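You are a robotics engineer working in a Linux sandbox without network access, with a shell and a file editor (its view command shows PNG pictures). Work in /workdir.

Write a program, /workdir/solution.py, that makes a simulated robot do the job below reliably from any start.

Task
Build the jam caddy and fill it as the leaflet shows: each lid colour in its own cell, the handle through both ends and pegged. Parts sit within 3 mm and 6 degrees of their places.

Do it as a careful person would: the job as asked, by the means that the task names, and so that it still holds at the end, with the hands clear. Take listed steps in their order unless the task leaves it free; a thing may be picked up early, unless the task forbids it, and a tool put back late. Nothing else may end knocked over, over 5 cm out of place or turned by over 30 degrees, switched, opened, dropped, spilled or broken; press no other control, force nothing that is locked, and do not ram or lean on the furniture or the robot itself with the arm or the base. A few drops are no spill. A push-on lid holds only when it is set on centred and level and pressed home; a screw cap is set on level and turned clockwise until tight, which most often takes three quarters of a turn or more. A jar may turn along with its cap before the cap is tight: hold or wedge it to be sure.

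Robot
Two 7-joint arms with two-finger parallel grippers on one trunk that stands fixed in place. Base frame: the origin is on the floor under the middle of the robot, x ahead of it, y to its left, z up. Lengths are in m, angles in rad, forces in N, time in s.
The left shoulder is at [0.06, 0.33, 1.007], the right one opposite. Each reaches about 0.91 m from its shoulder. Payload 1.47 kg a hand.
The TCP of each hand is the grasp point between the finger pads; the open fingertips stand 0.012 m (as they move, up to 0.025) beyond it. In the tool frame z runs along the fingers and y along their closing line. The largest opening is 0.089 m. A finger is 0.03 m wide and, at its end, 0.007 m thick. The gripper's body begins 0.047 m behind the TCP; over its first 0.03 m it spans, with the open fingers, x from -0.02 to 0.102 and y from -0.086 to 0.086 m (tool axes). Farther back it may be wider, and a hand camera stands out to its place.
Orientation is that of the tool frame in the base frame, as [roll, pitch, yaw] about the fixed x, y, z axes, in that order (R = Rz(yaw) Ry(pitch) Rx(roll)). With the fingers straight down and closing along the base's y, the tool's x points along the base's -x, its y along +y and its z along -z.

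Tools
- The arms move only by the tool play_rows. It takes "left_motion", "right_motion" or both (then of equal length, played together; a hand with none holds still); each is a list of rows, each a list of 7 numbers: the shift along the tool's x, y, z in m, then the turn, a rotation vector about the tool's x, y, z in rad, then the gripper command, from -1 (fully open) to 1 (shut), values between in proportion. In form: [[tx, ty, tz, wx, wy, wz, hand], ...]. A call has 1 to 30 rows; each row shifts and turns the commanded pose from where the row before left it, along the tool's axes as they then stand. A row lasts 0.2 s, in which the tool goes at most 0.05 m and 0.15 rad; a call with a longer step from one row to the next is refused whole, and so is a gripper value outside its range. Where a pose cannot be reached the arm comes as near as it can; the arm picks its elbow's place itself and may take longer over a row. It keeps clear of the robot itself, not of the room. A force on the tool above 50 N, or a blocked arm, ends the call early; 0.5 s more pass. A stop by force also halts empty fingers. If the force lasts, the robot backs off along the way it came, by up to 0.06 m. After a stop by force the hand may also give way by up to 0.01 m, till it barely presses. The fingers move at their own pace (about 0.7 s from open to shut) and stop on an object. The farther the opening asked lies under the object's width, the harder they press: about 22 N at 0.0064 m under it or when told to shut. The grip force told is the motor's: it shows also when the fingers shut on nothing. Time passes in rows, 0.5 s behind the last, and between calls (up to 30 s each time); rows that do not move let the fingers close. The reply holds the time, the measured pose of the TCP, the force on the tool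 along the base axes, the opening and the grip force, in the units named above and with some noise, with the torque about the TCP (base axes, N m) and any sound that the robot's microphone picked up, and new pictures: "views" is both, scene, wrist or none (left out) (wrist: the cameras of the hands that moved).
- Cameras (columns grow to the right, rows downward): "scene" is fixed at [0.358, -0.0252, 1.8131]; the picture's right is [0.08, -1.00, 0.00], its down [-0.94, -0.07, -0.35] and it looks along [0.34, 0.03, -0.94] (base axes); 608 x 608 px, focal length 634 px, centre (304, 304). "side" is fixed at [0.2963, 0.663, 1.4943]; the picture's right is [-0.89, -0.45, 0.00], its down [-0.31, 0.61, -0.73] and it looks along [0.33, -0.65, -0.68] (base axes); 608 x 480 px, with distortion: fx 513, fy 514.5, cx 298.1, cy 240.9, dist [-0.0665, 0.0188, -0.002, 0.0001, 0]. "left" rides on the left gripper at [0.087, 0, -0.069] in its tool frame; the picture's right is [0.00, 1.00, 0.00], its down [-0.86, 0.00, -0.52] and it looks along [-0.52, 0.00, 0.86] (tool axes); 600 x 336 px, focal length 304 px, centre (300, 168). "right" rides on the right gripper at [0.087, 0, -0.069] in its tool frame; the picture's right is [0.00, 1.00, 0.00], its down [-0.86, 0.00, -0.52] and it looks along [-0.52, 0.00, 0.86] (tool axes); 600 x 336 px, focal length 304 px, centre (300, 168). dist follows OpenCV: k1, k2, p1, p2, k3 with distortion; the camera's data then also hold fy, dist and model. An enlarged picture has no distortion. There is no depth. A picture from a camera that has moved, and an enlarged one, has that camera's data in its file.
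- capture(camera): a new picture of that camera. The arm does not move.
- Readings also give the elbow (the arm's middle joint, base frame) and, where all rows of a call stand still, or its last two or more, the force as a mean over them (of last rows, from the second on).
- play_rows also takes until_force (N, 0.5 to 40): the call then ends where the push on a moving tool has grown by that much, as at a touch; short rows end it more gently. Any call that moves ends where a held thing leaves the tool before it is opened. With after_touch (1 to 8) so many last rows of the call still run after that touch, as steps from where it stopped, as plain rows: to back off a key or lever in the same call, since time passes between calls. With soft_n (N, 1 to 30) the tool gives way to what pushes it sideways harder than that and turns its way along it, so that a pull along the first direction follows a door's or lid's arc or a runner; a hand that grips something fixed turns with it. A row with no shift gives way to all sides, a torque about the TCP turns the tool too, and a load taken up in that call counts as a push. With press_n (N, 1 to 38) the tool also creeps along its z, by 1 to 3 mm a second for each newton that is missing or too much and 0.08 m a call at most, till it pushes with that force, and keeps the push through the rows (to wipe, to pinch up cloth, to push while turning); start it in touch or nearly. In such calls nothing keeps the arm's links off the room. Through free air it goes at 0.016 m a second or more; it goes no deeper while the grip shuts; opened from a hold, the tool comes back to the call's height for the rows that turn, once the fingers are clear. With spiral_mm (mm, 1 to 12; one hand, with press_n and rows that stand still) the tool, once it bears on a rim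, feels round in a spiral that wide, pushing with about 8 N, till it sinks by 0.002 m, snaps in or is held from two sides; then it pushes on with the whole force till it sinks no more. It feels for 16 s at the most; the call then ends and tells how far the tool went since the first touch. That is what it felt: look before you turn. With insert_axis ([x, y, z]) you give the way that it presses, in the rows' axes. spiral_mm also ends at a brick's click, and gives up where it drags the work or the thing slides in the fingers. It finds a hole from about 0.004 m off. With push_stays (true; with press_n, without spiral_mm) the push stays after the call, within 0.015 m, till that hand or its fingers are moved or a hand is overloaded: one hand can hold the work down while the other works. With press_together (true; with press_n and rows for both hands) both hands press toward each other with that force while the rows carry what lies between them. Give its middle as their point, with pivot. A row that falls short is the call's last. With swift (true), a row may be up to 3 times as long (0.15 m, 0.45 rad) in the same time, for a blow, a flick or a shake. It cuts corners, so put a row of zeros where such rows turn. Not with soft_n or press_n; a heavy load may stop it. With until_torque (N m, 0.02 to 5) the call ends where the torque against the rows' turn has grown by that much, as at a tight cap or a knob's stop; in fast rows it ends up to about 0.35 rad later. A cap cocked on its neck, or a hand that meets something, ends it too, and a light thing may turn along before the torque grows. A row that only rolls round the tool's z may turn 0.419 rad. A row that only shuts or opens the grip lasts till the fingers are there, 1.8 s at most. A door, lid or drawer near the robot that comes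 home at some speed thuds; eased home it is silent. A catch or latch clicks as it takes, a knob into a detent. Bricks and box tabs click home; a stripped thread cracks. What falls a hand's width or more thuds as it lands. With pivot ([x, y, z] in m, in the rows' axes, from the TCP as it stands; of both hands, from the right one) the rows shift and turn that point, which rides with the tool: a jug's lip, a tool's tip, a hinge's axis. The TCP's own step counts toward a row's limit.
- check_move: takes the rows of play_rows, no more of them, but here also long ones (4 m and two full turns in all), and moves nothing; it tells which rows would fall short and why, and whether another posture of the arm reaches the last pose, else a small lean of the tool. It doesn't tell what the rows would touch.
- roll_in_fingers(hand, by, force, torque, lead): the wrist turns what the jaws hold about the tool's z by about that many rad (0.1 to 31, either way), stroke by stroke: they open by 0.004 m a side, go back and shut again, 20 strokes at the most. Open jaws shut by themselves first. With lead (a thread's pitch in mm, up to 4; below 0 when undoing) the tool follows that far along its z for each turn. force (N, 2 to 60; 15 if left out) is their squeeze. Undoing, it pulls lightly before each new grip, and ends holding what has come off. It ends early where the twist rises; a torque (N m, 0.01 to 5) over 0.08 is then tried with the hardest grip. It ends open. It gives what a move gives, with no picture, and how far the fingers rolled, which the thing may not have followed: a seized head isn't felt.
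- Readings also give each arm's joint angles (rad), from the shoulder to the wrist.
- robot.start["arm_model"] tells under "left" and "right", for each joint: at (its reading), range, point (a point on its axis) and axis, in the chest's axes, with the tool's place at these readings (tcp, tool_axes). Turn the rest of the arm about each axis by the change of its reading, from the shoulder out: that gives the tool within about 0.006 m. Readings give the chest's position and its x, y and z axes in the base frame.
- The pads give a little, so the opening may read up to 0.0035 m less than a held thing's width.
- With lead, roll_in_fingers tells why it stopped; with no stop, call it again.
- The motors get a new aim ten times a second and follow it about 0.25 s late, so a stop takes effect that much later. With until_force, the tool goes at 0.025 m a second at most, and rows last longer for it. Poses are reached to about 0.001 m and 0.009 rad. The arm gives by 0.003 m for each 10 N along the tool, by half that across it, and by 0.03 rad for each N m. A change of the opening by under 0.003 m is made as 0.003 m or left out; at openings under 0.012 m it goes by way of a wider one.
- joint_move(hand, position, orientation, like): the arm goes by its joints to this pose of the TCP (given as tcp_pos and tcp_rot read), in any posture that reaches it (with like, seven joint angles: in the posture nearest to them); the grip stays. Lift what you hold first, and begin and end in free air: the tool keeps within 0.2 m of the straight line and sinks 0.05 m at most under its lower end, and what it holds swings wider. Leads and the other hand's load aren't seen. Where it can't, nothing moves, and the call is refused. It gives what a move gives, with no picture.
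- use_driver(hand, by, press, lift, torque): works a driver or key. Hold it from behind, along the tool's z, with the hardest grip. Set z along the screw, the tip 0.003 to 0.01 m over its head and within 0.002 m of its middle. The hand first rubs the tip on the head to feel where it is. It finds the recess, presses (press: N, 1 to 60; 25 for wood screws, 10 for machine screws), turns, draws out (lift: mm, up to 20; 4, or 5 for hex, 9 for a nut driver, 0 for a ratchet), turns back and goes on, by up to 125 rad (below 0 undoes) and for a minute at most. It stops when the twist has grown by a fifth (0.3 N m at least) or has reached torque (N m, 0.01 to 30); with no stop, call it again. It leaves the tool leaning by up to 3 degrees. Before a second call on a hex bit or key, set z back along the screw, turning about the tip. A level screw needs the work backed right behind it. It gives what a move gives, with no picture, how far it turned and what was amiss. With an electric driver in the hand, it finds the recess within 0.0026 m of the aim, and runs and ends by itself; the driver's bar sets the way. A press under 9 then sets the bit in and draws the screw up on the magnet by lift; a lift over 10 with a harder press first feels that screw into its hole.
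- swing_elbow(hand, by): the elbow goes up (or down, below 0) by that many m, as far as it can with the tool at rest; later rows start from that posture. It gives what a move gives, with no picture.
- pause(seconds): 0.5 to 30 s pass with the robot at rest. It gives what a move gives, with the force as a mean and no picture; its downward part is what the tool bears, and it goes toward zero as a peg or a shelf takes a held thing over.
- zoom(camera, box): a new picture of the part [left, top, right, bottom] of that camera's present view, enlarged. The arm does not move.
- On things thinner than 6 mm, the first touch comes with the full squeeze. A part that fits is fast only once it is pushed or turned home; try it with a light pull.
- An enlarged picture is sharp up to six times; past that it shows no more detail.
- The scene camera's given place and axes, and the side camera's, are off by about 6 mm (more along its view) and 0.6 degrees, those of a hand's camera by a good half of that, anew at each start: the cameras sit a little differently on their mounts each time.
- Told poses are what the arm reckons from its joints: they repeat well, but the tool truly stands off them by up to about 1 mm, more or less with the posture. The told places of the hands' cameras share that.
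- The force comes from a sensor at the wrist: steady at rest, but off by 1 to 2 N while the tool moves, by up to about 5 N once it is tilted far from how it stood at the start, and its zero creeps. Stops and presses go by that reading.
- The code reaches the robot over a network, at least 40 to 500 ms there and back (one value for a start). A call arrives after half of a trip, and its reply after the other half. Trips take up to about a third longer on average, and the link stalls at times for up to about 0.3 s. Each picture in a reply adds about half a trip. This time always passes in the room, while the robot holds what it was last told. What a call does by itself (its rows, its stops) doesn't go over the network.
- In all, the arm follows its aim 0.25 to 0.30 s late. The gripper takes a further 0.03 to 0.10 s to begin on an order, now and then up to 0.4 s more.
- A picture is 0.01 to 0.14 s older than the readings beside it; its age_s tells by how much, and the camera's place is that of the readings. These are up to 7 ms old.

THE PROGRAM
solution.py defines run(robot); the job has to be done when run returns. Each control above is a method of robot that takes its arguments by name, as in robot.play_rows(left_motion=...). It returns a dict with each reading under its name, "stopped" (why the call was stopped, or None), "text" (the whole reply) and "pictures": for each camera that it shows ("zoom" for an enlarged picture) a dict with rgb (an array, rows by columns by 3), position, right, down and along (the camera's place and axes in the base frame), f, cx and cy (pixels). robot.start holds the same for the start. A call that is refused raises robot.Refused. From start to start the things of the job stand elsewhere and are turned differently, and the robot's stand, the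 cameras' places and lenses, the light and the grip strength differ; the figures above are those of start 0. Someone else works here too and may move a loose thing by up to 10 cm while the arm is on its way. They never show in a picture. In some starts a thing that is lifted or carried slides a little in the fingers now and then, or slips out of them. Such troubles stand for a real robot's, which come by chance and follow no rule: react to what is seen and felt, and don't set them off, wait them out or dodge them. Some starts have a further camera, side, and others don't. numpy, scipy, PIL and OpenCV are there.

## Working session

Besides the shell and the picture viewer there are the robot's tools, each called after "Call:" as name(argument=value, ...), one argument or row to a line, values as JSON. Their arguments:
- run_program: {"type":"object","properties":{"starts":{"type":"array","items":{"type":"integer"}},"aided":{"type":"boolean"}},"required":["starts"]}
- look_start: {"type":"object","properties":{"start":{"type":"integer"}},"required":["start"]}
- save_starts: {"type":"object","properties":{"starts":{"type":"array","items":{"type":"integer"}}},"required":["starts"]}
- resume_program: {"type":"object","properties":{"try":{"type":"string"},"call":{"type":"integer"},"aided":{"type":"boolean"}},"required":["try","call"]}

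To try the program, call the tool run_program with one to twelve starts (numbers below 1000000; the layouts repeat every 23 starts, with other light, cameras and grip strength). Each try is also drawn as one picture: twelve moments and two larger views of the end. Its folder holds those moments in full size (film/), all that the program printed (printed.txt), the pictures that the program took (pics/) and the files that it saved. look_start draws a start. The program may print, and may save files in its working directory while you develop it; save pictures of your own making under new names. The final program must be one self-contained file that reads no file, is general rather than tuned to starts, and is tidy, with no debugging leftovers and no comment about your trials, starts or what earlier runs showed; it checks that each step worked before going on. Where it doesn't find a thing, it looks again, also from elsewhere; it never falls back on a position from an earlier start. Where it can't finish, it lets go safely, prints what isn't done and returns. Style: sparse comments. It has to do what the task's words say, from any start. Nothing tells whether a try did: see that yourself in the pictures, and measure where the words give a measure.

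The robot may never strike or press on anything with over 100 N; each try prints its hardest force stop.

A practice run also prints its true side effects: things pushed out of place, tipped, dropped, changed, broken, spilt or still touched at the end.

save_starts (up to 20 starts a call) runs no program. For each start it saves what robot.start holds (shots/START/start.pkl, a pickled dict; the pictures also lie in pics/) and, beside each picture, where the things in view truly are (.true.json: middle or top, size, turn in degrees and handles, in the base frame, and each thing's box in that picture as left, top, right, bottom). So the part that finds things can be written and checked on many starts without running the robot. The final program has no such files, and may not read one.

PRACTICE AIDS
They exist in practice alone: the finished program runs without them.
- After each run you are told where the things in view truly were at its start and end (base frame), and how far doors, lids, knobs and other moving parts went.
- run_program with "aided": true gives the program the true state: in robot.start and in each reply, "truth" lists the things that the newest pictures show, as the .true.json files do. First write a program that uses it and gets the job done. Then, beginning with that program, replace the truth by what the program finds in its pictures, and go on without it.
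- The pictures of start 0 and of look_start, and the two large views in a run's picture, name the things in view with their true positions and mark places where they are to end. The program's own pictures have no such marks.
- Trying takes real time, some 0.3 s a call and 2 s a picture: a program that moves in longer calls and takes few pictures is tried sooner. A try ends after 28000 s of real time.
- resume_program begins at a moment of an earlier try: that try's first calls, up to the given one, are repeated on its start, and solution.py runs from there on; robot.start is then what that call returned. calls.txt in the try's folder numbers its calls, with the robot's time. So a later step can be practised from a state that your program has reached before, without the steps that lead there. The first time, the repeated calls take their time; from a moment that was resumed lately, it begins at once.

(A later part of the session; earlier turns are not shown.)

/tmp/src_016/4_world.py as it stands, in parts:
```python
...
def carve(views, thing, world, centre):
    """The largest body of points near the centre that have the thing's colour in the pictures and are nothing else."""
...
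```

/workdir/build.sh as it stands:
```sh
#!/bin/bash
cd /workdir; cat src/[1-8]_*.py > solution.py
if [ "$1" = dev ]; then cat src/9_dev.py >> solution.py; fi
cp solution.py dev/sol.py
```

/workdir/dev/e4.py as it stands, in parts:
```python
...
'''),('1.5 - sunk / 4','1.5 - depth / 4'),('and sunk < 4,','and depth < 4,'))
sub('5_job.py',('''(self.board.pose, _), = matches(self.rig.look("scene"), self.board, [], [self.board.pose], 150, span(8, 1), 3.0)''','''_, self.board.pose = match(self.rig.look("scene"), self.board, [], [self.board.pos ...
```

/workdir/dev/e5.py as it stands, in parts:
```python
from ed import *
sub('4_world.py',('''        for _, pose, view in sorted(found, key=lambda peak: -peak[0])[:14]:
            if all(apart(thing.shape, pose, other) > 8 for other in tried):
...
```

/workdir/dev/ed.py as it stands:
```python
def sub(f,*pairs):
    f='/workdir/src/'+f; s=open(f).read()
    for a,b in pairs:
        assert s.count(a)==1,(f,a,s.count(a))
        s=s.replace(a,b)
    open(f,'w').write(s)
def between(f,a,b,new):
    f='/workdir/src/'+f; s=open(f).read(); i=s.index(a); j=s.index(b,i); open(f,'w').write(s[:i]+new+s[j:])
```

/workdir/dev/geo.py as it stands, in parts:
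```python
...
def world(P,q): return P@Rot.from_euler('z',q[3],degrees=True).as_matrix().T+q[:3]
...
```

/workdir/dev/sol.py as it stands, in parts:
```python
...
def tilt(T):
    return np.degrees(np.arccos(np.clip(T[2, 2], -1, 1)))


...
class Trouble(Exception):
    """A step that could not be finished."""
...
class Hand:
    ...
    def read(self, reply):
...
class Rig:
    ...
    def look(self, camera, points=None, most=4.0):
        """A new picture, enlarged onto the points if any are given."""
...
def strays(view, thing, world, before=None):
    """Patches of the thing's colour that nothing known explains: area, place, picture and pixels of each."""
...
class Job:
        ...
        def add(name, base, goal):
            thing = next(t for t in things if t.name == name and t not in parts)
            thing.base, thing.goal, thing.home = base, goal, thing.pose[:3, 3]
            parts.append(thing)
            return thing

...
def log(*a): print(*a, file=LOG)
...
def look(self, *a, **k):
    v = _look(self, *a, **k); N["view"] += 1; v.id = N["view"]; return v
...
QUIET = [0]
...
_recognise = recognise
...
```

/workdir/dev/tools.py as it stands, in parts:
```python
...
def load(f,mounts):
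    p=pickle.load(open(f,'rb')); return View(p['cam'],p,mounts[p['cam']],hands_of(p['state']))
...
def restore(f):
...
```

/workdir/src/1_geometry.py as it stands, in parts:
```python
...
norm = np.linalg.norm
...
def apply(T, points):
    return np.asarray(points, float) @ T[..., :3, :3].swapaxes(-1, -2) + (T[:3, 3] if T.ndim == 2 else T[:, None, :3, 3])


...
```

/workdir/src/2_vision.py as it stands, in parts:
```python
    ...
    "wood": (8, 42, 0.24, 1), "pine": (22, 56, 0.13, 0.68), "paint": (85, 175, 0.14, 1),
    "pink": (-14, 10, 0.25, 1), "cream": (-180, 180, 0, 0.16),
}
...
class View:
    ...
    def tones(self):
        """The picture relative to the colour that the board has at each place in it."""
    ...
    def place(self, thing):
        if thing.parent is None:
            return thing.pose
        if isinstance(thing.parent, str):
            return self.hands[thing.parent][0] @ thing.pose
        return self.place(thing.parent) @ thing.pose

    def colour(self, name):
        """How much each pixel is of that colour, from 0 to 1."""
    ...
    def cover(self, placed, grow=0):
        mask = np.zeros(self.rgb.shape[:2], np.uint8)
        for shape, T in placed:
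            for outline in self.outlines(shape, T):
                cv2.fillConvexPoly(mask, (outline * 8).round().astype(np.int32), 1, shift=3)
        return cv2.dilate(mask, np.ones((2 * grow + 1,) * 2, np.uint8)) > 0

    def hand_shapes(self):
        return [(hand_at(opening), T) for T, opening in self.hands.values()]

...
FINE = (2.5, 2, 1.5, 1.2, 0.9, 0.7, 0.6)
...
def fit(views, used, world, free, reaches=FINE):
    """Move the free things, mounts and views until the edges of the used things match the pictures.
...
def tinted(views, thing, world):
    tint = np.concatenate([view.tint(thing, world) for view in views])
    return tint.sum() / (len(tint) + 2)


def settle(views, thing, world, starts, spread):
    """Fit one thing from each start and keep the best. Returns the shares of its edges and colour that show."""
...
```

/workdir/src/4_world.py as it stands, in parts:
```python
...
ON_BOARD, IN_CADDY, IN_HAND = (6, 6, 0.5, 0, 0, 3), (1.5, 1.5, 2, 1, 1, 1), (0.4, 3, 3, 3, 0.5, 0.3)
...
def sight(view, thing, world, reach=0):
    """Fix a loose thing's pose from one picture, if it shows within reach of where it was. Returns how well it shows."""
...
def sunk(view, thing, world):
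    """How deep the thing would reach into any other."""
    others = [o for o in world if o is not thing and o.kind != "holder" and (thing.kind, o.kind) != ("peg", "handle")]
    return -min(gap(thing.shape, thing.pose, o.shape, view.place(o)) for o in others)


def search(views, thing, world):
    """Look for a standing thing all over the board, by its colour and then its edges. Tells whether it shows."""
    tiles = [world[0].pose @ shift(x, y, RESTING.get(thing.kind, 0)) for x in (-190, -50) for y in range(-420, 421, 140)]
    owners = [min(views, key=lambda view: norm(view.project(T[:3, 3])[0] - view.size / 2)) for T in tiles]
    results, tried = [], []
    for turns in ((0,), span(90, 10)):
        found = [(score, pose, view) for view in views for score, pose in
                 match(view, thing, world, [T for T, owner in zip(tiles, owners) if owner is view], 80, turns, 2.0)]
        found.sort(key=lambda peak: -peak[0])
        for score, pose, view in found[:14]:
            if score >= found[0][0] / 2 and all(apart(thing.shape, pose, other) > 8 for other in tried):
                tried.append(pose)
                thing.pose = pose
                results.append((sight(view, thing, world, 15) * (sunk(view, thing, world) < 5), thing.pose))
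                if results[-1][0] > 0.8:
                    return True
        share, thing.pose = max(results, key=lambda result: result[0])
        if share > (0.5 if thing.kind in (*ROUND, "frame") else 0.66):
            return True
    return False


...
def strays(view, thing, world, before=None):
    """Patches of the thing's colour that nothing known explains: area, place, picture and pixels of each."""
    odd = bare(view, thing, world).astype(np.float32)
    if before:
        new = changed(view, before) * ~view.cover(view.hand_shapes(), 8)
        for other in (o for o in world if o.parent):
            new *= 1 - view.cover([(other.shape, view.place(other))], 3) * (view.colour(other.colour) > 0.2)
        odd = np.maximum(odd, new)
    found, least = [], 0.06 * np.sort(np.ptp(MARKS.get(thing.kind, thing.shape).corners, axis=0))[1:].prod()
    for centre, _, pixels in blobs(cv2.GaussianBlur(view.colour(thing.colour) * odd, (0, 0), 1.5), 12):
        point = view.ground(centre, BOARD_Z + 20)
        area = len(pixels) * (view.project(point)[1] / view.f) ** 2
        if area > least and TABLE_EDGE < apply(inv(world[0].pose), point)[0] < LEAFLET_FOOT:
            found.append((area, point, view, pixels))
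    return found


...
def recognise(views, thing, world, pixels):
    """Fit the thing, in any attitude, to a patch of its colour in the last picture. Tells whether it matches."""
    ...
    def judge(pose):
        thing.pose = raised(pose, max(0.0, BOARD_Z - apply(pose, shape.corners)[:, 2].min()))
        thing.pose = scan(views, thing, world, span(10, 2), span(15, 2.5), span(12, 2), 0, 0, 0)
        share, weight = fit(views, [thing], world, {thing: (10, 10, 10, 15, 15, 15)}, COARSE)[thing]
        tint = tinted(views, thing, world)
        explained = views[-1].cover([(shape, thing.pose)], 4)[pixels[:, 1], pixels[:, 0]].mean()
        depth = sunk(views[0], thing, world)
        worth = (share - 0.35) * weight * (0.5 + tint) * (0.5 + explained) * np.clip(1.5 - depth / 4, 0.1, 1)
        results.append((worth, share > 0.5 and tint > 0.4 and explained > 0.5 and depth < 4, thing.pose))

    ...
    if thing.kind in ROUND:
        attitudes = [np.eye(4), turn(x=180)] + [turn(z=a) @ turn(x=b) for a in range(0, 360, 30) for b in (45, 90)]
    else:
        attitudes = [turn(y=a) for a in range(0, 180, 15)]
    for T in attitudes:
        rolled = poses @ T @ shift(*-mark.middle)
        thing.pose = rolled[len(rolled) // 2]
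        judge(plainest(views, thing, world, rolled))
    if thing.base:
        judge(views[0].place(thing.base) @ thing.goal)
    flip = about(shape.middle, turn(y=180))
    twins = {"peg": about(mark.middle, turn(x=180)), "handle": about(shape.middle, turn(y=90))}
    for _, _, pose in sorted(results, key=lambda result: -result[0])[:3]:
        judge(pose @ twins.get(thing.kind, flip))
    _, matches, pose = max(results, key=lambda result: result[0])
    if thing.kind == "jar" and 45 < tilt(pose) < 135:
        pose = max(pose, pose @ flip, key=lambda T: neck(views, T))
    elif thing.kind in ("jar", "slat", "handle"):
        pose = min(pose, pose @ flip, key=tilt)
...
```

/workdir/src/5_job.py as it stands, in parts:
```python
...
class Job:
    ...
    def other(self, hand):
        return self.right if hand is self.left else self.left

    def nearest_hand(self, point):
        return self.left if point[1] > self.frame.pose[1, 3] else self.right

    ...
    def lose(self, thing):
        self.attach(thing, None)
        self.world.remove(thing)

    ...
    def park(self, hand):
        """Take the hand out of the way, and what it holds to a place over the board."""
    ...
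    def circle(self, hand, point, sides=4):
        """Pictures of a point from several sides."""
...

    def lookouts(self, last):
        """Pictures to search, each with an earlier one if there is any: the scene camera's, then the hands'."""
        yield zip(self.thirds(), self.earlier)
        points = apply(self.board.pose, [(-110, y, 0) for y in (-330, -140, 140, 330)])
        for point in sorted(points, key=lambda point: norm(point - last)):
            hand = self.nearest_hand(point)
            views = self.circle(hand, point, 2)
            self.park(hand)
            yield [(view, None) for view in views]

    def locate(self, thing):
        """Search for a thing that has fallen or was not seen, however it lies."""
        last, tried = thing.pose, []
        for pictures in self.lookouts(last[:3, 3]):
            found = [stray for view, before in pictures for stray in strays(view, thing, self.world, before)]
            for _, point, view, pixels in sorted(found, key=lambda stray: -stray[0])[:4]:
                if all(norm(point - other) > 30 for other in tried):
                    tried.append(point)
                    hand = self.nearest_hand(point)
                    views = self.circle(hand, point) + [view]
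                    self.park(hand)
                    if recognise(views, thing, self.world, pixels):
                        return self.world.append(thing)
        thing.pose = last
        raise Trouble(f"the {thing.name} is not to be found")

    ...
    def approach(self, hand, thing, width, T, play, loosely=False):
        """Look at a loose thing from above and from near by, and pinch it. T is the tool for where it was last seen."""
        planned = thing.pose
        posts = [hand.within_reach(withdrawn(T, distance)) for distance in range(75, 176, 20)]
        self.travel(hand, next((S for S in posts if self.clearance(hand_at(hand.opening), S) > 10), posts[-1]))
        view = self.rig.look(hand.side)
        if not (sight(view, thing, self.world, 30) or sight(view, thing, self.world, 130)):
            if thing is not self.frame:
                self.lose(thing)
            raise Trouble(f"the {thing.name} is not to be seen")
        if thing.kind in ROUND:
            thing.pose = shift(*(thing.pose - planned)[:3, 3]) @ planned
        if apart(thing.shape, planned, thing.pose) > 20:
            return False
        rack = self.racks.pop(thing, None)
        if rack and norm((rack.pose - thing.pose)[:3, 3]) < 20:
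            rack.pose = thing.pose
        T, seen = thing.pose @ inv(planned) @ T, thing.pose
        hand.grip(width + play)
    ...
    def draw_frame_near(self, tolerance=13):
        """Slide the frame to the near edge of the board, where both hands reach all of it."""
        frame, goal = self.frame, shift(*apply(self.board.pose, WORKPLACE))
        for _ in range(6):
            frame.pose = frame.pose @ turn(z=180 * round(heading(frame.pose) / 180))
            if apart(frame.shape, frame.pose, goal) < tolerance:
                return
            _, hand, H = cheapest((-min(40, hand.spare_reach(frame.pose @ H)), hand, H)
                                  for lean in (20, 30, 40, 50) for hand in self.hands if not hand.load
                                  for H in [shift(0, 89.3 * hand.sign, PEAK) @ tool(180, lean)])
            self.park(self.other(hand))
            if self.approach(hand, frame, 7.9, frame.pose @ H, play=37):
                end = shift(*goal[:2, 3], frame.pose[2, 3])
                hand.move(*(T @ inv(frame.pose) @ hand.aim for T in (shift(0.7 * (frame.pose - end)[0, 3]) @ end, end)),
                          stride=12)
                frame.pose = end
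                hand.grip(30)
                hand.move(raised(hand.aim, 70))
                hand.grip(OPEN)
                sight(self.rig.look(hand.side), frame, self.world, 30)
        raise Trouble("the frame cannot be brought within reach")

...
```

View /tmp/v.png

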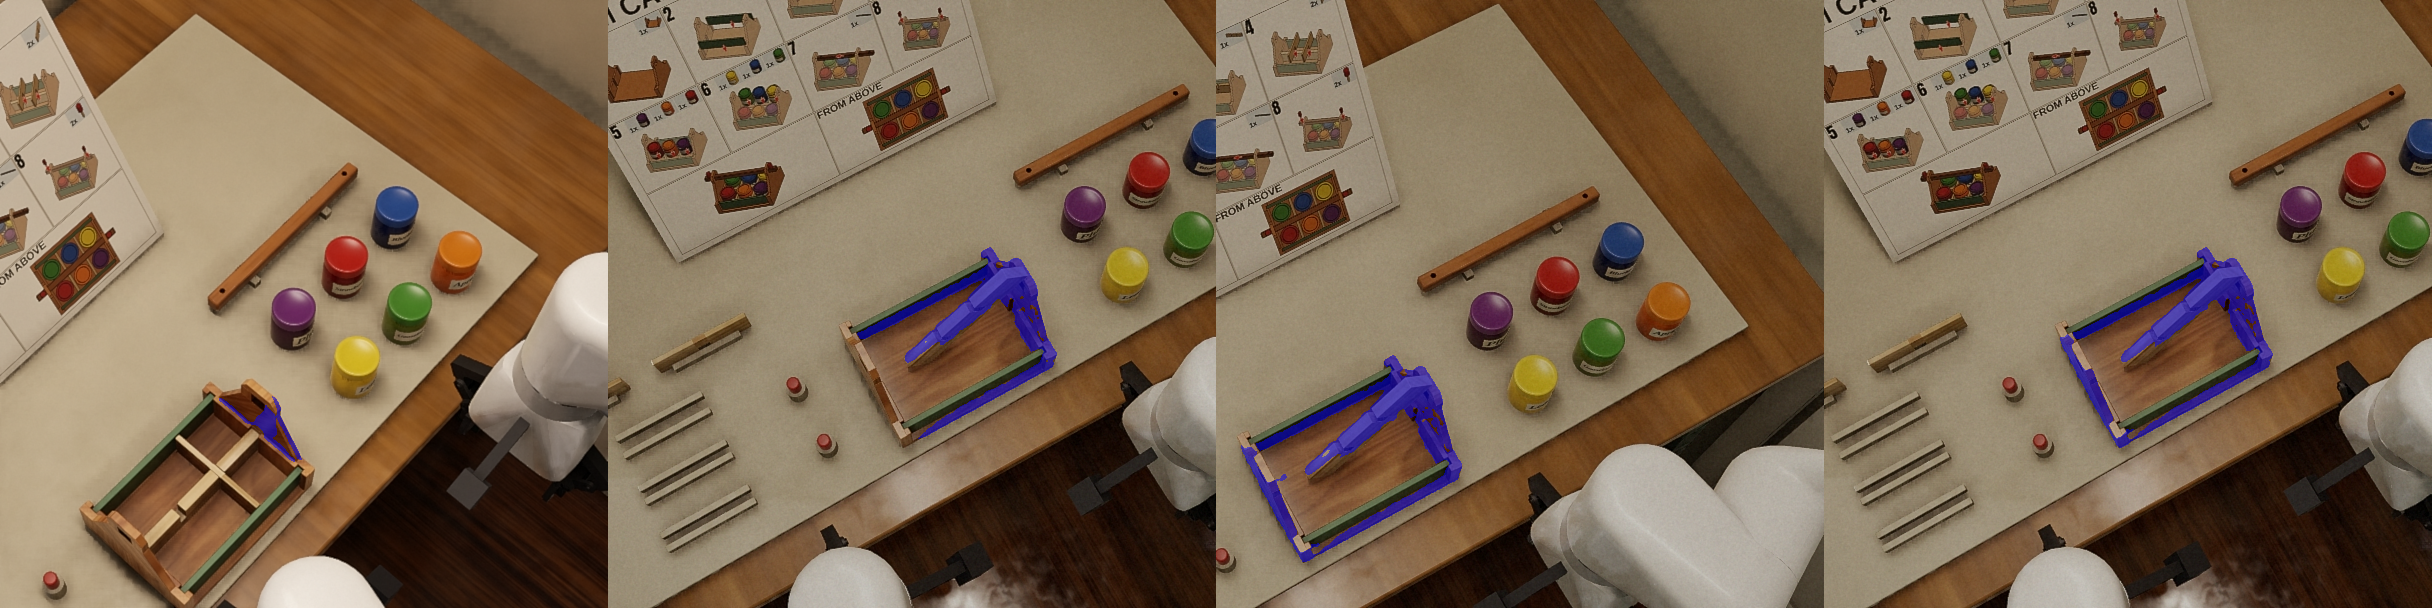

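```bash
cd /workdir/dev && sed -n 76,100p ../src/2_vision.py | grep -n -A16 "def colour"; grep -n -A16 "def colour" ../src/2_vision.py | head -20; cat > t69.py <<'E'
from tools import *
import glob,re
for d in sorted(glob.glob('/workdir/runs/02[02]*')):
    L=open(d+'/log.txt').read(); m=re.findall(r' fit(\d+) .*\n   =>  short',L)
    if not m: continue
    V,U,W,_,_=restore(f'{d}/fit{int(m[-1]):03d}.pkl'); out=d[-2:]
    for v in V[1:]:
        hsv=cv2.cvtColor(v.tones.astype(np.float32),cv2.COLOR_RGB2HSV); hand=v.cover(v.hand_shapes(),12)
        pine=v.cover([(t.shape,v.place(t)) for t in W if 'divider' in t.kind and t.parent],0)
        rest=v.cover([(t.shape,v.place(t)) for t in W if t.parent],4)
        fr=cv2.erode(v.cover([(U[0].shape,U[0].pose)],0).astype(np.uint8),np.ones((7,7)))>0
        ok=(hsv[...,1]>.15)&~hand
        out+=f'  {v.camera[0]} pine {np.percentile(hsv[...,0][pine&ok&(hsv[...,2]>.45)],(10,50,90)).round() if (pine&ok&(hsv[...,2]>.45)).any() else 0} frame {np.percentile(hsv[...,0][fr&~rest&ok],(10,50,90,97)).round()}'
    print(out)
E
python t69.py | head -24; cd ..; grep -E "register|sight.*frame|search frame|^calibrate|^draw" runs/022_start72/log.txt | head -14 | sed -E 's/ +/ /g' | cut -c1-150; grep -E "search|sight.*handle" runs/022_start83/log.txt | head -8 | cut -c1-150
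```

```text
5:    def colour(self, name):
6-        """How much each pixel is of that colour, from 0 to 1."""
7-        if name not in self.maps:
8-            h0, h1, s0, s1 = COLOURS[name]
9-            hue, sat, value = cv2.split(cv2.cvtColor(self.tones, cv2.COLOR_RGB2HSV))
10-            off = np.abs(wrap(hue - (h0 + h1) / 2)) - (h1 - h0) / 2
11-            if name == "pine":
12-                sat = sat + 0.15 * np.log(value)
13-            self.maps[name] = (np.clip(1 - off / 6, 0, 1) * np.clip(0.5 + (sat - s0) / (0.8 * s0 + 1e-6), 0, 1)
14-                               * np.clip(1 - (sat - s1) / 0.1, 0, 1) * np.clip(value / 0.05 - 1, 0, 1))
15-        return self.maps[name]
16-
17-    def outlines(self, shape, T):
18-        """Each solid's outline in pixels."""
19-        out = []
20-        for solid in shape.solids:
21-            uv, depth = self.project(apply(T, solid))
80:    def colour(self, name):
81-        """How much each pixel is of that colour, from 0 to 1."""
82-        if name not in self.maps:
83-            h0, h1, s0, s1 = COLOURS[name]
84-            hue, sat, value = cv2.split(cv2.cvtColor(self.tones, cv2.COLOR_RGB2HSV))
85-            off = np.abs(wrap(hue - (h0 + h1) / 2)) - (h1 - h0) / 2
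86-            if name == "pine":
87-                sat = sat + 0.15 * np.log(value)
88-            self.maps[name] = (np.clip(1 - off / 6, 0, 1) * np.clip(0.5 + (sat - s0) / (0.8 * s0 + 1e-6), 0, 1)
89-                               * np.clip(1 - (sat - s1) / 0.1, 0, 1) * np.clip(value / 0.05 - 1, 0, 1))
90-        return self.maps[name]
91-
92-    def outlines(self, shape, T):
93-        """Each solid's outline in pixels."""
94-        out = []
95-        for solid in shape.solids:
96-            uv, depth = self.project(apply(T, solid))
55  r pine [ 23.  25. 128.] frame [22. 25. 27. 29.]  s pine [28. 34. 42.] frame [20. 24. 30. 31.]
56  r pine [ 24.  26. 124.] frame [22. 25. 28. 29.]  s pine [25. 35. 39.] frame [ 15.  23.  30. 223.]
57  r pine [23. 25. 41.] frame [21. 24. 27. 28.]  s pine [26. 35. 42.] frame [16. 22. 28. 36.]
58  r pine [24. 26. 45.] frame [22. 25. 28. 29.]  s pine [29. 37. 46.] frame [16. 22. 29. 33.]
59  r pine [ 24.  26. 125.] frame [21. 26. 28. 29.]  s pine [27. 35. 40.] frame [20. 25. 33. 37.]
60  r pine [23. 25. 39.] frame [20. 24. 26. 28.]  s pine [29. 39. 46.] frame [18. 23. 28. 31.]
61  r pine [ 22.  25. 152.] frame [20. 24. 27. 28.]  s pine [25. 34. 41.] frame [ 13.  23.  29. 349.]
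62  r pine [23. 26. 37.] frame [22. 25. 28. 29.]  s pine [26. 39. 42.] frame [ 18.  28. 218. 220.]
63  r pine [23. 25. 41.] frame [22. 25. 27. 29.]  s pine [31. 39. 48.] frame [16. 24. 30. 33.]
69  r pine [23. 25. 41.] frame [21. 24. 26. 28.]  s pine [29. 37. 42.] frame [14. 21. 28. 33.]
70  r pine [ 23.  26. 149.] frame [22. 25. 27. 29.]  s pine [26. 32. 38.] frame [13. 22. 29. 32.]
71  r pine [23. 24. 43.] frame [21. 25. 27. 29.]  s pine [26. 32. 41.] frame [18. 24. 30. 34.]
72  r pine [21. 25. 43.] frame [21. 25. 27. 29.]  s pine [26. 30. 39.] frame [ 20.  27. 224. 225.]
83  r pine [ 24.  27. 150.] frame [22. 25. 27. 28.]  s pine [29. 36. 43.] frame [18. 22. 30. 34.]
84  l pine [ 26.  29. 137.] frame [26. 29. 31. 31.]  s pine [29. 36. 46.] frame [18. 22. 29. 31.]
86  r pine [24. 25. 37.] frame [20. 25. 27. 29.]  s pine [27. 33. 43.] frame [20. 25. 30. 32.]
92  r pine [ 23.  25. 128.] frame [21. 25. 27. 29.]  s pine [25. 32. 36.] frame [ 20.  27.  32. 220.]
93  r pine [22. 25. 45.] frame [21. 25. 27. 29.]  s pine [26. 33. 42.] frame [17. 21. 27. 32.]
94  r pine [ 22.  26. 152.] frame [23. 25. 28. 30.]  s pine [26. 32. 41.] frame [ 19.  24.  30. 220.]
95  r pine [ 22.  27. 136.] frame [21. 25. 28. 30.]  s pine [28. 37. 41.] frame [ 15.  23.  30. 225.]
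96  r pine [ 23.  26. 120.] frame [21. 24. 27. 28.]  s pine [26. 33. 44.] frame [14. 22. 29. 32.]
97  r pine [24. 26. 41.] frame [20. 25. 27. 29.]  s pine [25. 32. 38.] frame [ 21.  27. 220. 221.]
 sight3 frame r15 True 0.82 0.67 (757.4,-41.1,732.3 h-1.94 t0.0) moved 1.5
calibrate left [call 7, 32s]
 register True 0.95/714 mount [ -0. 0.1 -12.06 -0.05 0.14 -0.02] frame (743.7,-31.6,731.0 h-1.58 t0.0)
calibrate right [call 11, 53s]
 register True 0.95/679 mount [ 0.15 0.92 2.85 0.39 -0.06 0.01] frame (745.2,-26.2,731.0 h-1.68 t0.0)
draw_frame_near [call 15, 80s]
 sight8 frame r30 True 0.95 0.67 (749.3,-30.0,729.5 h-1.66 t0.0) moved 5.8
 sight9 frame r0 True 0.95 0.60 (749.1,-30.0,729.4 h-1.64 t0.0) moved 0.3
 sight10 frame r30 False 0.21 0.17 (640.1,-38.7,729.5 h-0.00 t0.0) moved 0.0
calibrate left [call 27, 144s]
 register False 0.21/2424 mount [-1.6 3.68 16.55 -0.18 0.24 -0.54] frame (625.5,-65.2,731.0 h-1.20 t0.0)
 sight17 frame r15 True 0.80 0.67 (742.2,-72.8,732.3 h-0.54 t0.0) moved 4.9
calibrate left [call 46, 236s]
 register True 0.95/745 mount [ 0.04 0.42 -11.94 0.02 0.11 -0.02] frame (728.5,-62.8,731.0 h-0.30 t0.0)
 sight20 handle r15 True 0.66 0.99 (776.5,-353.4,740.9 h3.40 t0.0) moved 2.1
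 sight20 handle r15 False 0.42 0.95 (779.7,-408.9,741.0 h4.00 t0.0) moved 0.0
 sight20 handle r15 False 0.41 0.89 (781.4,-436.5,741.0 h4.00 t0.0) moved 0.0
 sight20 handle r15 False 0.41 0.86 (771.9,-283.2,741.0 h4.00 t0.0) moved 0.0
 sight22 handle r15 True 0.70 0.51 (740.7,225.3,740.9 h3.40 t0.0) moved 3.7
 sight164 handle r30 False 0.29 0.09 (740.7,225.3,740.9 h3.40 t0.0) moved 0.0
 sight164 handle r130 False 0.29 0.09 (740.7,225.3,740.9 h3.40 t0.0) moved 0.0
 sight173 handle r30 True 0.83 0.97 (775.0,-354.2,741.8 h3.54 t0.3) moved 1.1
```

```bash
cd /workdir/dev && python - <<'E'
from ed import *
sub('2_vision.py',('''    "pink": (-14, 10, 0.25, 1), ''','''    "pink": (-14, 10, 0.25, 1), "brown": (8, 29, 0.15, 1), '''))
sub('4_world.py',
("""    if thing.base:
        judge(views[0].place(thing.base) @ thing.goal)
""",""),
("""        for other in (o for o in world if o.parent):
            new *= 1 - view.cover([(other.shape, view.place(other))], 3) * (view.colour(other.colour) > 0.2)
""","""        for other in (o for o in world if o.parent):
            new *= 1 - view.cover([(other.shape, view.place(other))], 3) * (view.colour(other.colour) > 0.2)
        if thing.colour == "pine":
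            new *= 1 - view.cover([(o.shape, o.pose) for o in world if o.kind == "frame"], 8) * view.colour("brown")
"""),
("""                results.append((sight(view, thing, world, 15) * (sunk(view, thing, world) < 5), thing.pose))
                if results[-1][0] > 0.8:
                    return True
        share, thing.pose = max(results, key=lambda result: result[0])
""","""                share = sight(view, thing, world, 15) * (sunk(view, thing, world) < 5)
                if share > 0.8:
                    return True
                results.append((share * (1 + 0.4 * tinted([view], thing, world)), share, thing.pose))
        _, share, thing.pose = max(results, key=lambda result: result[0])
"""))
sub('5_job.py',
("""        view = self.rig.look(hand.side)
        if not (sight(view, thing, self.world, 30) or sight(view, thing, self.world, 130)):
            if thing is not self.frame:
                self.lose(thing)
            raise Trouble(f"the {thing.name} is not to be seen")
""","""        self.behold(hand, thing)
"""),
("""                sight(self.rig.look(hand.side), frame, self.world, 30)
""","""                self.behold(hand, frame)
"""),
("""    def lookouts(self, last):""",'''    def behold(self, hand, thing):
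        """Find a loose thing in the picture of a hand that is over it, also if it has been moved."""
        view = self.rig.look(hand.side)
        if not (sight(view, thing, self.world, 30) or sight(view, thing, self.world, 130)):
            if thing is not self.frame:
                self.lose(thing)
            raise Trouble(f"the {thing.name} is not to be seen")

    def views_round(self, point, sides=4):
        hand = self.nearest_hand(point)
        self.park(self.other(hand))
        views = self.circle(hand, point, sides)
        self.park(hand)
        return views

    def fell_home(self, thing):
        """Whether a thing that was lost just over its goal has dropped into it."""
        goal = self.place(thing.base) @ thing.goal
        if norm((goal - thing.pose)[:3, 3]) > 60:
            return False
        views = self.views_round(apply(goal, thing.shape.middle))
        share, tint = settle(views, thing, self.world, [(goal, FINE)], IN_CADDY)
        return share > 0.7 and tint > 0.4

    def lookouts(self, last):'''),
("""            hand = self.nearest_hand(point)
            views = self.circle(hand, point, 2)
            self.park(hand)
            yield [(view, None) for view in views]
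""","""            yield [(view, None) for view in self.views_round(point, 2)]
"""),
("""        last, tried = thing.pose, []
""","""        last, tried = thing.pose, []
        if thing.base and self.fell_home(thing):
            return self.world.append(thing)
"""),
("""                    hand = self.nearest_hand(point)
                    views = self.circle(hand, point) + [view]
                    self.park(hand)
                    if recognise(views, thing, self.world, pixels):
""","""                    if recognise(self.views_round(point) + [view], thing, self.world, pixels):
"""))
E
cd ..; ./build.sh dev; cd dev; sed -n 1,40p t42.py | cut -c1-220; cat t41.py | cut -c1-220; cat cases.py | cut -c1-200 | head -40
```

```text
from t41 import *
from multiprocessing import Pool
def one(i):
    V,t,W,ref,p,tr=load_case(i); S=min(strays(V[-1],t,W,ref),key=lambda s:norm(s[1]-p)); t0=time.time()
    t.pose=t.pose@shift(0,0,300)
    import inspect
    ok=recognise(V,t,W,S[3])
    sh,n=fit(V,[t],W,{},FINE[-1:])[t]; tint=np.concatenate([v.tint(t,W) for v in V]).mean()
    pickle.dump(t.pose,open(f'/tmp/pose{i}.pkl','wb'))
    return f'{i} {t.name[:8]} {ok} sh{sh:.2f} ti{tint:.2f} err{(apply(t.pose,t.shape.middle)-p).round()} h{wrap(heading(t.pose)-tr[0]-90,180):.0f} t{tilt(t.pose):.0f}/{tr[1]} gap{min(gap(t.shape,t.pose,o.shape,V[0].place
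with Pool(2) as P:
    for r in P.imap(one,list(map(int,sys.argv[1:])) or range(len(C))): print(r,flush=True)
from cases import *
import time,copy
C=pickle.load(open('cases.pkl','rb'))
def load_case(i):
    run,n,name,p,tr=C[i]; V,U,W,_,_=restore(f'/workdir/runs/{run}/carve{n:03d}.pkl'); v=V[-1]
    ref=copy.copy(v); ref.rgb=reference(run,v); return V,U[0],W[:-1],ref,p,tr
if __name__=='__main__':
  for i in (map(int,sys.argv[1:]) if sys.argv[1:] else range(len(C))):
    V,t,W,ref,p,tr=load_case(i); S=sorted(strays(V[-1],t,W,ref),key=lambda s:-s[0])
    out=f'{i} {t.name[:8]} '+' '.join(f'{a:.0f}@{norm((q-p)[:2]):.0f}' for a,q,_,_ in S[:4])
    if S:
        b=carve(V,t,W,S[0][1],S[0][3]); out+=f' | body {len(b)} {(b.mean(0)-p).round() if len(b) else ""}'
    print(out)
from tools import *
import glob,re,json,os
def pic(f,mount):
    p=json.load(open(f[:-4]+'.json')); p['rgb']=cv2.imread(f)[...,::-1].copy(); return View('scene',p,mount,{})
def reference(run,v):
    """composite of halves and frame zoom, warped to v"""
    Z=sorted(glob.glob(f'/workdir/runs/{run}/pics/*_zoom.png')); S=sorted(glob.glob(f'/workdir/runs/{run}/pics/*_scene.png'))
    first=[z for z in Z if json.load(open(z[:-4]+'.json'))['position']==json.load(open(Z[0][:-4]+'.json'))['position']]
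    k=7 if run.endswith('start9') else 4
    out=np.zeros_like(v.rgb)
    for f in [S[1]]+first[k-4:k-2]+[first[k-1]]:
        r=pic(f,v.mount); s=v.f/r.f; M=np.array([[s,0,v.centre[0]-s*r.centre[0]],[0,s,v.centre[1]-s*r.centre[1]]])
        im=cv2.warpAffine(r.rgb,M,v.rgb.shape[1::-1],flags=cv2.INTER_CUBIC); m=cv2.erode(cv2.warpAffine(np.ones(r.rgb.shape[:2],np.uint8),M,v.rgb.shape[1::-1],flags=cv2.INTER_NEAREST),np.ones((7,7),np
        out[m]=im[m]
    return out
def cases(pat='017'):
    for d in sorted(glob.glob(f'/workdir/runs/{pat}_start*')):
        run=d.split('/')[-1]; L=open(d+'/log.txt').read().split('\n'); seen={}
        for i,l in enumerate(L):
            m=re.match(r' carve(\d+) (.*) at \[(.*?)\]',l)
            if m and L[i-1].startswith('  truth ['):
                T=eval(L[i-1][8:]); c=np.array(m[3].split(),float)
                for t in T:
                    p=np.array(t[0])*1000
                    if p[2]>700 and norm(p[:2]-c[:2])<125:
                        key=(m[2],tuple(p.round(-1)))
                        if key not in seen or norm(p[:2]-c[:2])<seen[key][0]-30: seen[key]=(norm(p[:2]-c[:2]),run,int(m[1]),m[2],p,t[1:])
        for v in seen.values():
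            V,U,W,_,_=restore(f'/workdir/runs/{v[1]}/carve{v[2]:03d}.pkl')
            if not any(o.name==v[3] and o is not U[0] and norm(apply(V[0].place(o),o.shape.middle)-v[4])<12 for o in W): yield v[1:]
if __name__=='__main__':
    C=list(cases(*sys.argv[1:])); pickle.dump(C,open('/workdir/dev/cases.pkl','wb'))
    for i,c in enumerate(C): print(i,*c)
```

```bash
cd /workdir/dev && cat > t70.py <<'E'
from cases import *
import sol,copy; sol.QUIET[0]=9; sol.log=lambda *a:0
def ref_for(run,v):
    for z in sorted(glob.glob(f'/workdir/runs/{run}/pics/*_zoom.png')):
        j=json.load(open(z[:-4]+'.json'))
        if abs(j['f']-v.f)<.5 and norm(np.array([j['cx'],j['cy']])-.5-v.centre)<.6: r=copy.copy(v); r.rgb=cv2.imread(z)[...,::-1].copy(); return r
def one(a):
    run,n,p=a; V,U,W,_,_=restore(f'/workdir/runs/{run}/carve{n:03d}.pkl'); t=U[0]; W.remove(t); ref=ref_for(run,V[-1])
    if ref is None: return f'{run} {n} noref'
    S=sorted(strays(V[-1],t,W,ref),key=lambda s:-s[0]); 
    if not S: return f'{run} {n} none'
    s=min(S,key=lambda s:norm((s[1]-p)[:2])); ok=sol._recognise(V,t,W,s[3])
    return f'{run} {n} {t.kind} '+' '.join(f'{a:.0f}@{norm((q-p)[:2]):.0f}' for a,q,_,_ in S[:4])+f' {ok} err{(apply(t.pose,t.shape.middle)-p).round()} t{tilt(t.pose):.0f}'
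if __name__=='__main__':
    from multiprocessing import Pool
    A=[]
    for d in sorted(glob.glob('/workdir/runs/018*')+glob.glob('/workdir/runs/02[02]*')):
        seen=set()
        for tr,n,mid in re.findall(r'truth (\[.+)\n carve(\d+) \w+ divider scene \d+px -> \w+ middle \[(.*?)\]',open(d+'/log.txt').read()):
            mid=np.array(mid.split(),float); p=min((np.array(a[0])*1000 for a in eval(tr)),key=lambda q:norm(q-mid))
            if norm((p-mid)[:2])<70 and tuple(p.round(-1)) not in seen: seen.add(tuple(p.round(-1))); A.append((d.split('/')[-1],int(n),p))
    with Pool(2) as P:
        for r in P.imap(one,A): print('@',r,flush=True)
E
timeout 570 python t70.py 2>&1 | grep -E '^@|Error' | cut -c1-150
```

```text
@ 018_start15 30 long divider 9565@4 378@115 False err[-41.  -9. 129.] t0
@ 018_start24 30 long divider 3009@6 True err[-0.  1.  1.] t2
@ 018_start24 54 short divider 1540@4 True err[-1.  0.  0.] t2
@ 018_start24 75 short divider 981@1 True err[0. 1. 1.] t2
@ 018_start25 33 long divider 6015@4 True err[-0. -0. -1.] t90
@ 018_start25 60 short divider 1544@1 True err[0. 1. 0.] t180
@ 018_start25 87 short divider 3099@6 True err[ 0. -0.  0.] t116
@ 018_start25 98 short divider 3518@8 True err[ 0. -0.  2.] t92
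@ 018_start25 107 short divider 3522@8 True err[-0. -0.  1.] t88
@ 018_start26 75 long divider 3110@9 1974@433 440@555 True err[-0. -0.  1.] t1
@ 018_start26 103 short divider 4465@277 3858@13 547@123 True err[-1. -0.  0.] t89
@ 020_start71 77 short divider 1648@2 562@203 True err[-1.  2.  0.] t1
@ 022_start82 54 long divider 5902@9 True err[-1.  1.  1.] t66
@ 022_start82 67 long divider 2638@38 1143@59 True err[-1.  0.  1.] t48
@ 022_start83 53 long divider 7237@17 404@277 True err[0. 0. 1.] t1
@ 022_start84 82 short divider 4060@6 291@264 True err[ 0. -0.  0.] t91
@ 022_start85 80 short divider 673@78 285@65 True err[64.  6. -5.] t166
```

```bash
cd /workdir/dev && sed -i "s/ t{tilt(t.pose):.0f}'$/ t{tilt(t.pose):.0f} sunk{sunk(V[0],t,W):.1f} sh{fit(V,[t],W,{},(.6,))[t][0]:.2f} ti{tinted(V,t,W):.2f}'/" t70.py && timeout 280 python t70.py 2>&1 | grep -E '^@|Error' | sed -E 's/ [0-9]+@[0-9]+//g' | cut -c1-150; sed -i 's/^from t41 import \*/from t41 import *\nimport sol; sol.QUIET[0]=9; recognise=sol._recognise/' t42.py; timeout 290 python t42.py 2>&1 | cut -c1-100 | awk '{printf "%s | ", $0; if (NR%2==0) print ""}'
```

```text
@ 018_start15 30 long divider False err[-41.  -9. 129.] t0 sunk-30.0 sh0.18 ti0.28
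@ 018_start24 30 long divider True err[-0.  1.  1.] t2 sunk0.0 sh0.85 ti0.84
@ 018_start24 54 short divider True err[-1.  0.  0.] t2 sunk0.0 sh0.87 ti0.88
@ 018_start24 75 short divider True err[0. 1. 1.] t2 sunk0.0 sh0.84 ti0.96
@ 018_start25 33 long divider True err[-0. -0. -1.] t90 sunk1.0 sh0.68 ti0.97
@ 018_start25 60 short divider True err[0. 1. 0.] t180 sunk-0.0 sh0.57 ti0.94
@ 018_start25 87 short divider True err[ 0. -0.  0.] t116 sunk-0.0 sh0.74 ti1.00
@ 018_start25 98 short divider True err[ 0. -0.  2.] t92 sunk-0.0 sh0.69 ti1.00
@ 018_start25 107 short divider True err[-0. -0.  1.] t88 sunk-0.0 sh0.86 ti1.00
@ 018_start26 75 long divider True err[-0. -0.  1.] t1 sunk-0.0 sh0.85 ti0.67
@ 018_start26 103 short divider True err[-1. -0.  0.] t89 sunk-0.0 sh0.81 ti0.99
@ 020_start71 77 short divider True err[-1.  2.  0.] t1 sunk0.0 sh0.89 ti0.95
@ 022_start82 54 long divider True err[-1.  1.  1.] t66 sunk0.9 sh0.86 ti0.95
@ 022_start82 67 long divider True err[-1.  0.  1.] t48 sunk-1.1 sh0.84 ti0.89
@ 022_start83 53 long divider True err[0. 0. 1.] t1 sunk-0.0 sh0.67 ti0.66
@ 022_start84 82 short divider True err[ 0. -0.  0.] t91 sunk-12.1 sh0.85 ti0.85
@ 022_start85 80 short divider True err[64.  6. -5.] t166 sunk4.0 sh0.49 ti0.59
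0 slat True sh0.66 ti0.96 err[1. 2. 1.] h-0 t1/0 gap-0 7s | 1 slat True sh0.80 ti0.97 err[1. 1. 1.] h0 t1/0 gap-0 7s | 
2 long div True sh0.78 ti0.93 err[1. 1. 1.] h0 t88/90 gap-0 8s | 3 purple j True sh0.83 ti0.86 err[ 0. -0.  1.] h-8 t0/0 gap-2 11s | 
4 orange j True sh0.70 ti0.77 err[-0.  0.  0.] h12 t1/0 gap0 10s | 5 red jar True sh0.63 ti0.71 err[-0. -1.  0.] h3 t91/90 gap0 11s | 
6 purple j True sh0.77 ti0.90 err[-0. -1.  0.] h-8 t1/0 gap0 12s | 7 handle True sh0.90 ti0.98 err[ 0. -1.  2.] h1 t3/180 gap0 9s | 
8 peg True sh0.84 ti1.00 err[ 0.  0. -0.] h-40 t72/75 gap1 9s | 9 peg True sh0.56 ti0.91 err[0. 0. 0.] h-57 t87/90 gap-0 7s | 
10 handle True sh0.74 ti0.96 err[0. 0. 1.] h-1 t89/90 gap0 9s | 11 peg True sh0.69 ti0.98 err[ 0.  1. -0.] h-22 t88/90 gap0 8s | 
12 peg True sh0.83 ti0.92 err[1. 2. 2.] h-4 t90/90 gap-1 6s | 13 handle True sh0.82 ti0.96 err[ 1. -1.  1.] h-0 t3/0 gap0 9s | 
14 peg True sh0.97 ti0.99 err[0. 1. 1.] h-1 t1/1 gap-1 10s | 15 peg True sh0.82 ti0.99 err[0. 1. 0.] h-16 t92/90 gap0 9s | 
16 peg True sh0.75 ti0.98 err[ 0.  1. -4.] h55 t7/8 gap-8 9s | 17 handle True sh0.72 ti0.96 err[-0.  2.  5.] h-0 t3/0 gap4 9s | 
18 peg True sh0.67 ti0.99 err[-0. -1. -0.] h-3 t88/90 gap0 7s | 19 peg True sh0.92 ti0.99 err[-0.  0. -0.] h49 t89/90 gap0 9s | 
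20 slat True sh0.85 ti1.00 err[1. 1. 1.] h-0 t89/90 gap-0 8s | 21 slat True sh0.95 ti0.98 err[-0.  0.  0.] h0 t1/0 gap0 7s | 
22 long div True sh0.91 ti0.96 err[0. 0. 1.] h0 t116/115 gap0 9s | 23 slat True sh0.84 ti1.00 err[1. 0. 1.] h0 t41/139 gap-0 8s | 
24 slat True sh0.98 ti1.00 err[ 1. -0.  1.] h-1 t45/45 gap0 8s | 25 long div True sh0.58 ti0.84 err[ 1. -1.  1.] h-0 t1/0 gap-0 9s | 
26 slat True sh0.97 ti0.92 err[ 1. -0.  0.] h-0 t0/0 gap-0 8s | 27 slat True sh0.92 ti1.00 err[ 0. -0. -0.] h-0 t86/95 gap-1 8s | 
28 long div True sh0.88 ti0.77 err[-2. -1. -1.] h0 t7/0 gap-2 10s | 29 yellow j True sh0.67 ti0.83 err[ 0. -1.  1.] h-5 t2/0 gap0 12s | 
30 purple j True sh0.68 ti0.91 err[-0. -1.  1.] h-12 t2/0 gap0 12s | 31 red jar True sh0.56 ti0.75 err[-0. -2.  0.] h-2 t91/90 gap0 12s | 
32 red jar True sh0.60 ti0.73 err[ 0. -0.  0.] h7 t91/90 gap-1 11s | 33 yellow j True sh0.64 ti0.82 err[-0.  0.  1.] h-8 t3/0 gap0 11s | 
```

```bash
cd /workdir/dev && python - <<'E'
from ed import *
sub('4_world.py',("explained > 0.5 and depth < 4,","explained > 0.5 and depth < 3,"))
E
cat mkdrops.py; ls ../shots | tr '\n' ' '; cd ..; for d in runs/020* runs/022*; do grep -B3 "slipped" $d/log.txt | grep -E "STOP|stopped" | grep -v "w88" | head -3 | sed -E 's/ +/ /g; s/ F\[.*(stopped in row [0-9]+|STOP).*/ \1/' | cut -c1-110; done; grep -h -B1 "slipped" runs/022_start82/log.txt | head -2 | cut -c1-300
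```

```text
"""mkdrops.py 'start:part@row,part@row/skip,skip' ...   parts: 0,1 slats 2 long 3,4 short 5-10 jars 11 handle 12,13 pegs"""
import sys,json,pickle,glob,os
keys={}
for f in glob.glob('/workdir/shots/*/start.pkl'):
    s=pickle.load(open(f,'rb')); keys[f.split('/')[-2]]=list(s['left_tcp_pos'])+list(s['right_tcp_pos'])
plans={}
for a in sys.argv[1:]:
    n,r=a.split(':'); d,_,sk=r.partition('/')
    skip=[]
    for x in filter(None,sk.split(',')):
        lo,_,hi=x.partition('-'); skip+=range(int(lo),int(hi or lo)+1)
    plans[n]=dict(drop={x.split('@')[0]:int(x.split('@')[1]) for x in d.split(',') if x},skip=skip)
json.dump(dict(keys=keys,plans=plans),open('/workdir/dev/drops.json','w'))
print(len(keys),len({tuple(v) for v in keys.values()}))
0 1 10 11 12 13 14 15 16 17 18 19 2 23 24 25 26 27 28 29 3 30 31 32 33 34 35 36 37 38 39 4 40 41 42 5 6 7 8 9  #339 play_ r (661.9,-439.1,828.0 h120.15 t160.3) w21.2 stopped in row 4
 #273 play_ r (677.4,-249.8,873.8 h105.52 t170.3) w12.2 stopped in row 3
 #272 play_ r (667.7,-228.3,822.9 h104.26 t170.5) w18.0 stopped in row 4
 #435 play_ r (583.6,-230.7,827.3 h-121.10 t179.6) w16.8 stopped in row 4
 #500 play_ r (662.1,-398.5,827.2 h132.92 t169.9) w10.8 stopped in row 4
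 #199 play_ l (731.2,322.9,798.2 h90.81 t164.9) w0.0 stopped in row 4
 #709 play_ l (598.2,288.8,924.0 h105.05 t137.4) w0.0 stopped in row 10
 #126 play_ l (631.1,-52.2,928.2 h112.19 t165.0) w0.0 stopped in row 16
 #212 play_ l (669.0,208.3,927.6 h-134.37 t164.0) w0.0 stopped in row 10
 #292 play_ r (653.7,-244.9,874.2 h103.84 t170.4) w4.4 stopped in row 3
  #126 play_ l (631.1,-52.2,928.2 h112.19 t165.0) w0.0 F[ 0.2 -0.1 -0.4] sp69 j7 -0.8 ey202  stopped in row 16 (left hand): the held thing left the tool; the commanded  thud
TROUBLE the long divider has slipped from the fingers
```

```bash
cd /workdir && ./build.sh dev && cp -r src keep/src_023 && cd dev && python mkdrops.py 23:0@8,5@2,12@4 24:1@14,6@6,13@9 25:2@12,7@9,11@4 26:3@10,8@3,12@7 27:4@13,9@7,13@12 28:2@6,10@10,11@8 29:3@16,5@8,13@2 30:0@13,6@11,12@2 31:4@7,8@12,13@6 32:2@15,9@2,12@9 33:1@5,7@4,13@14 34:3@4,10@5,11@12
```

```text
40 40
```

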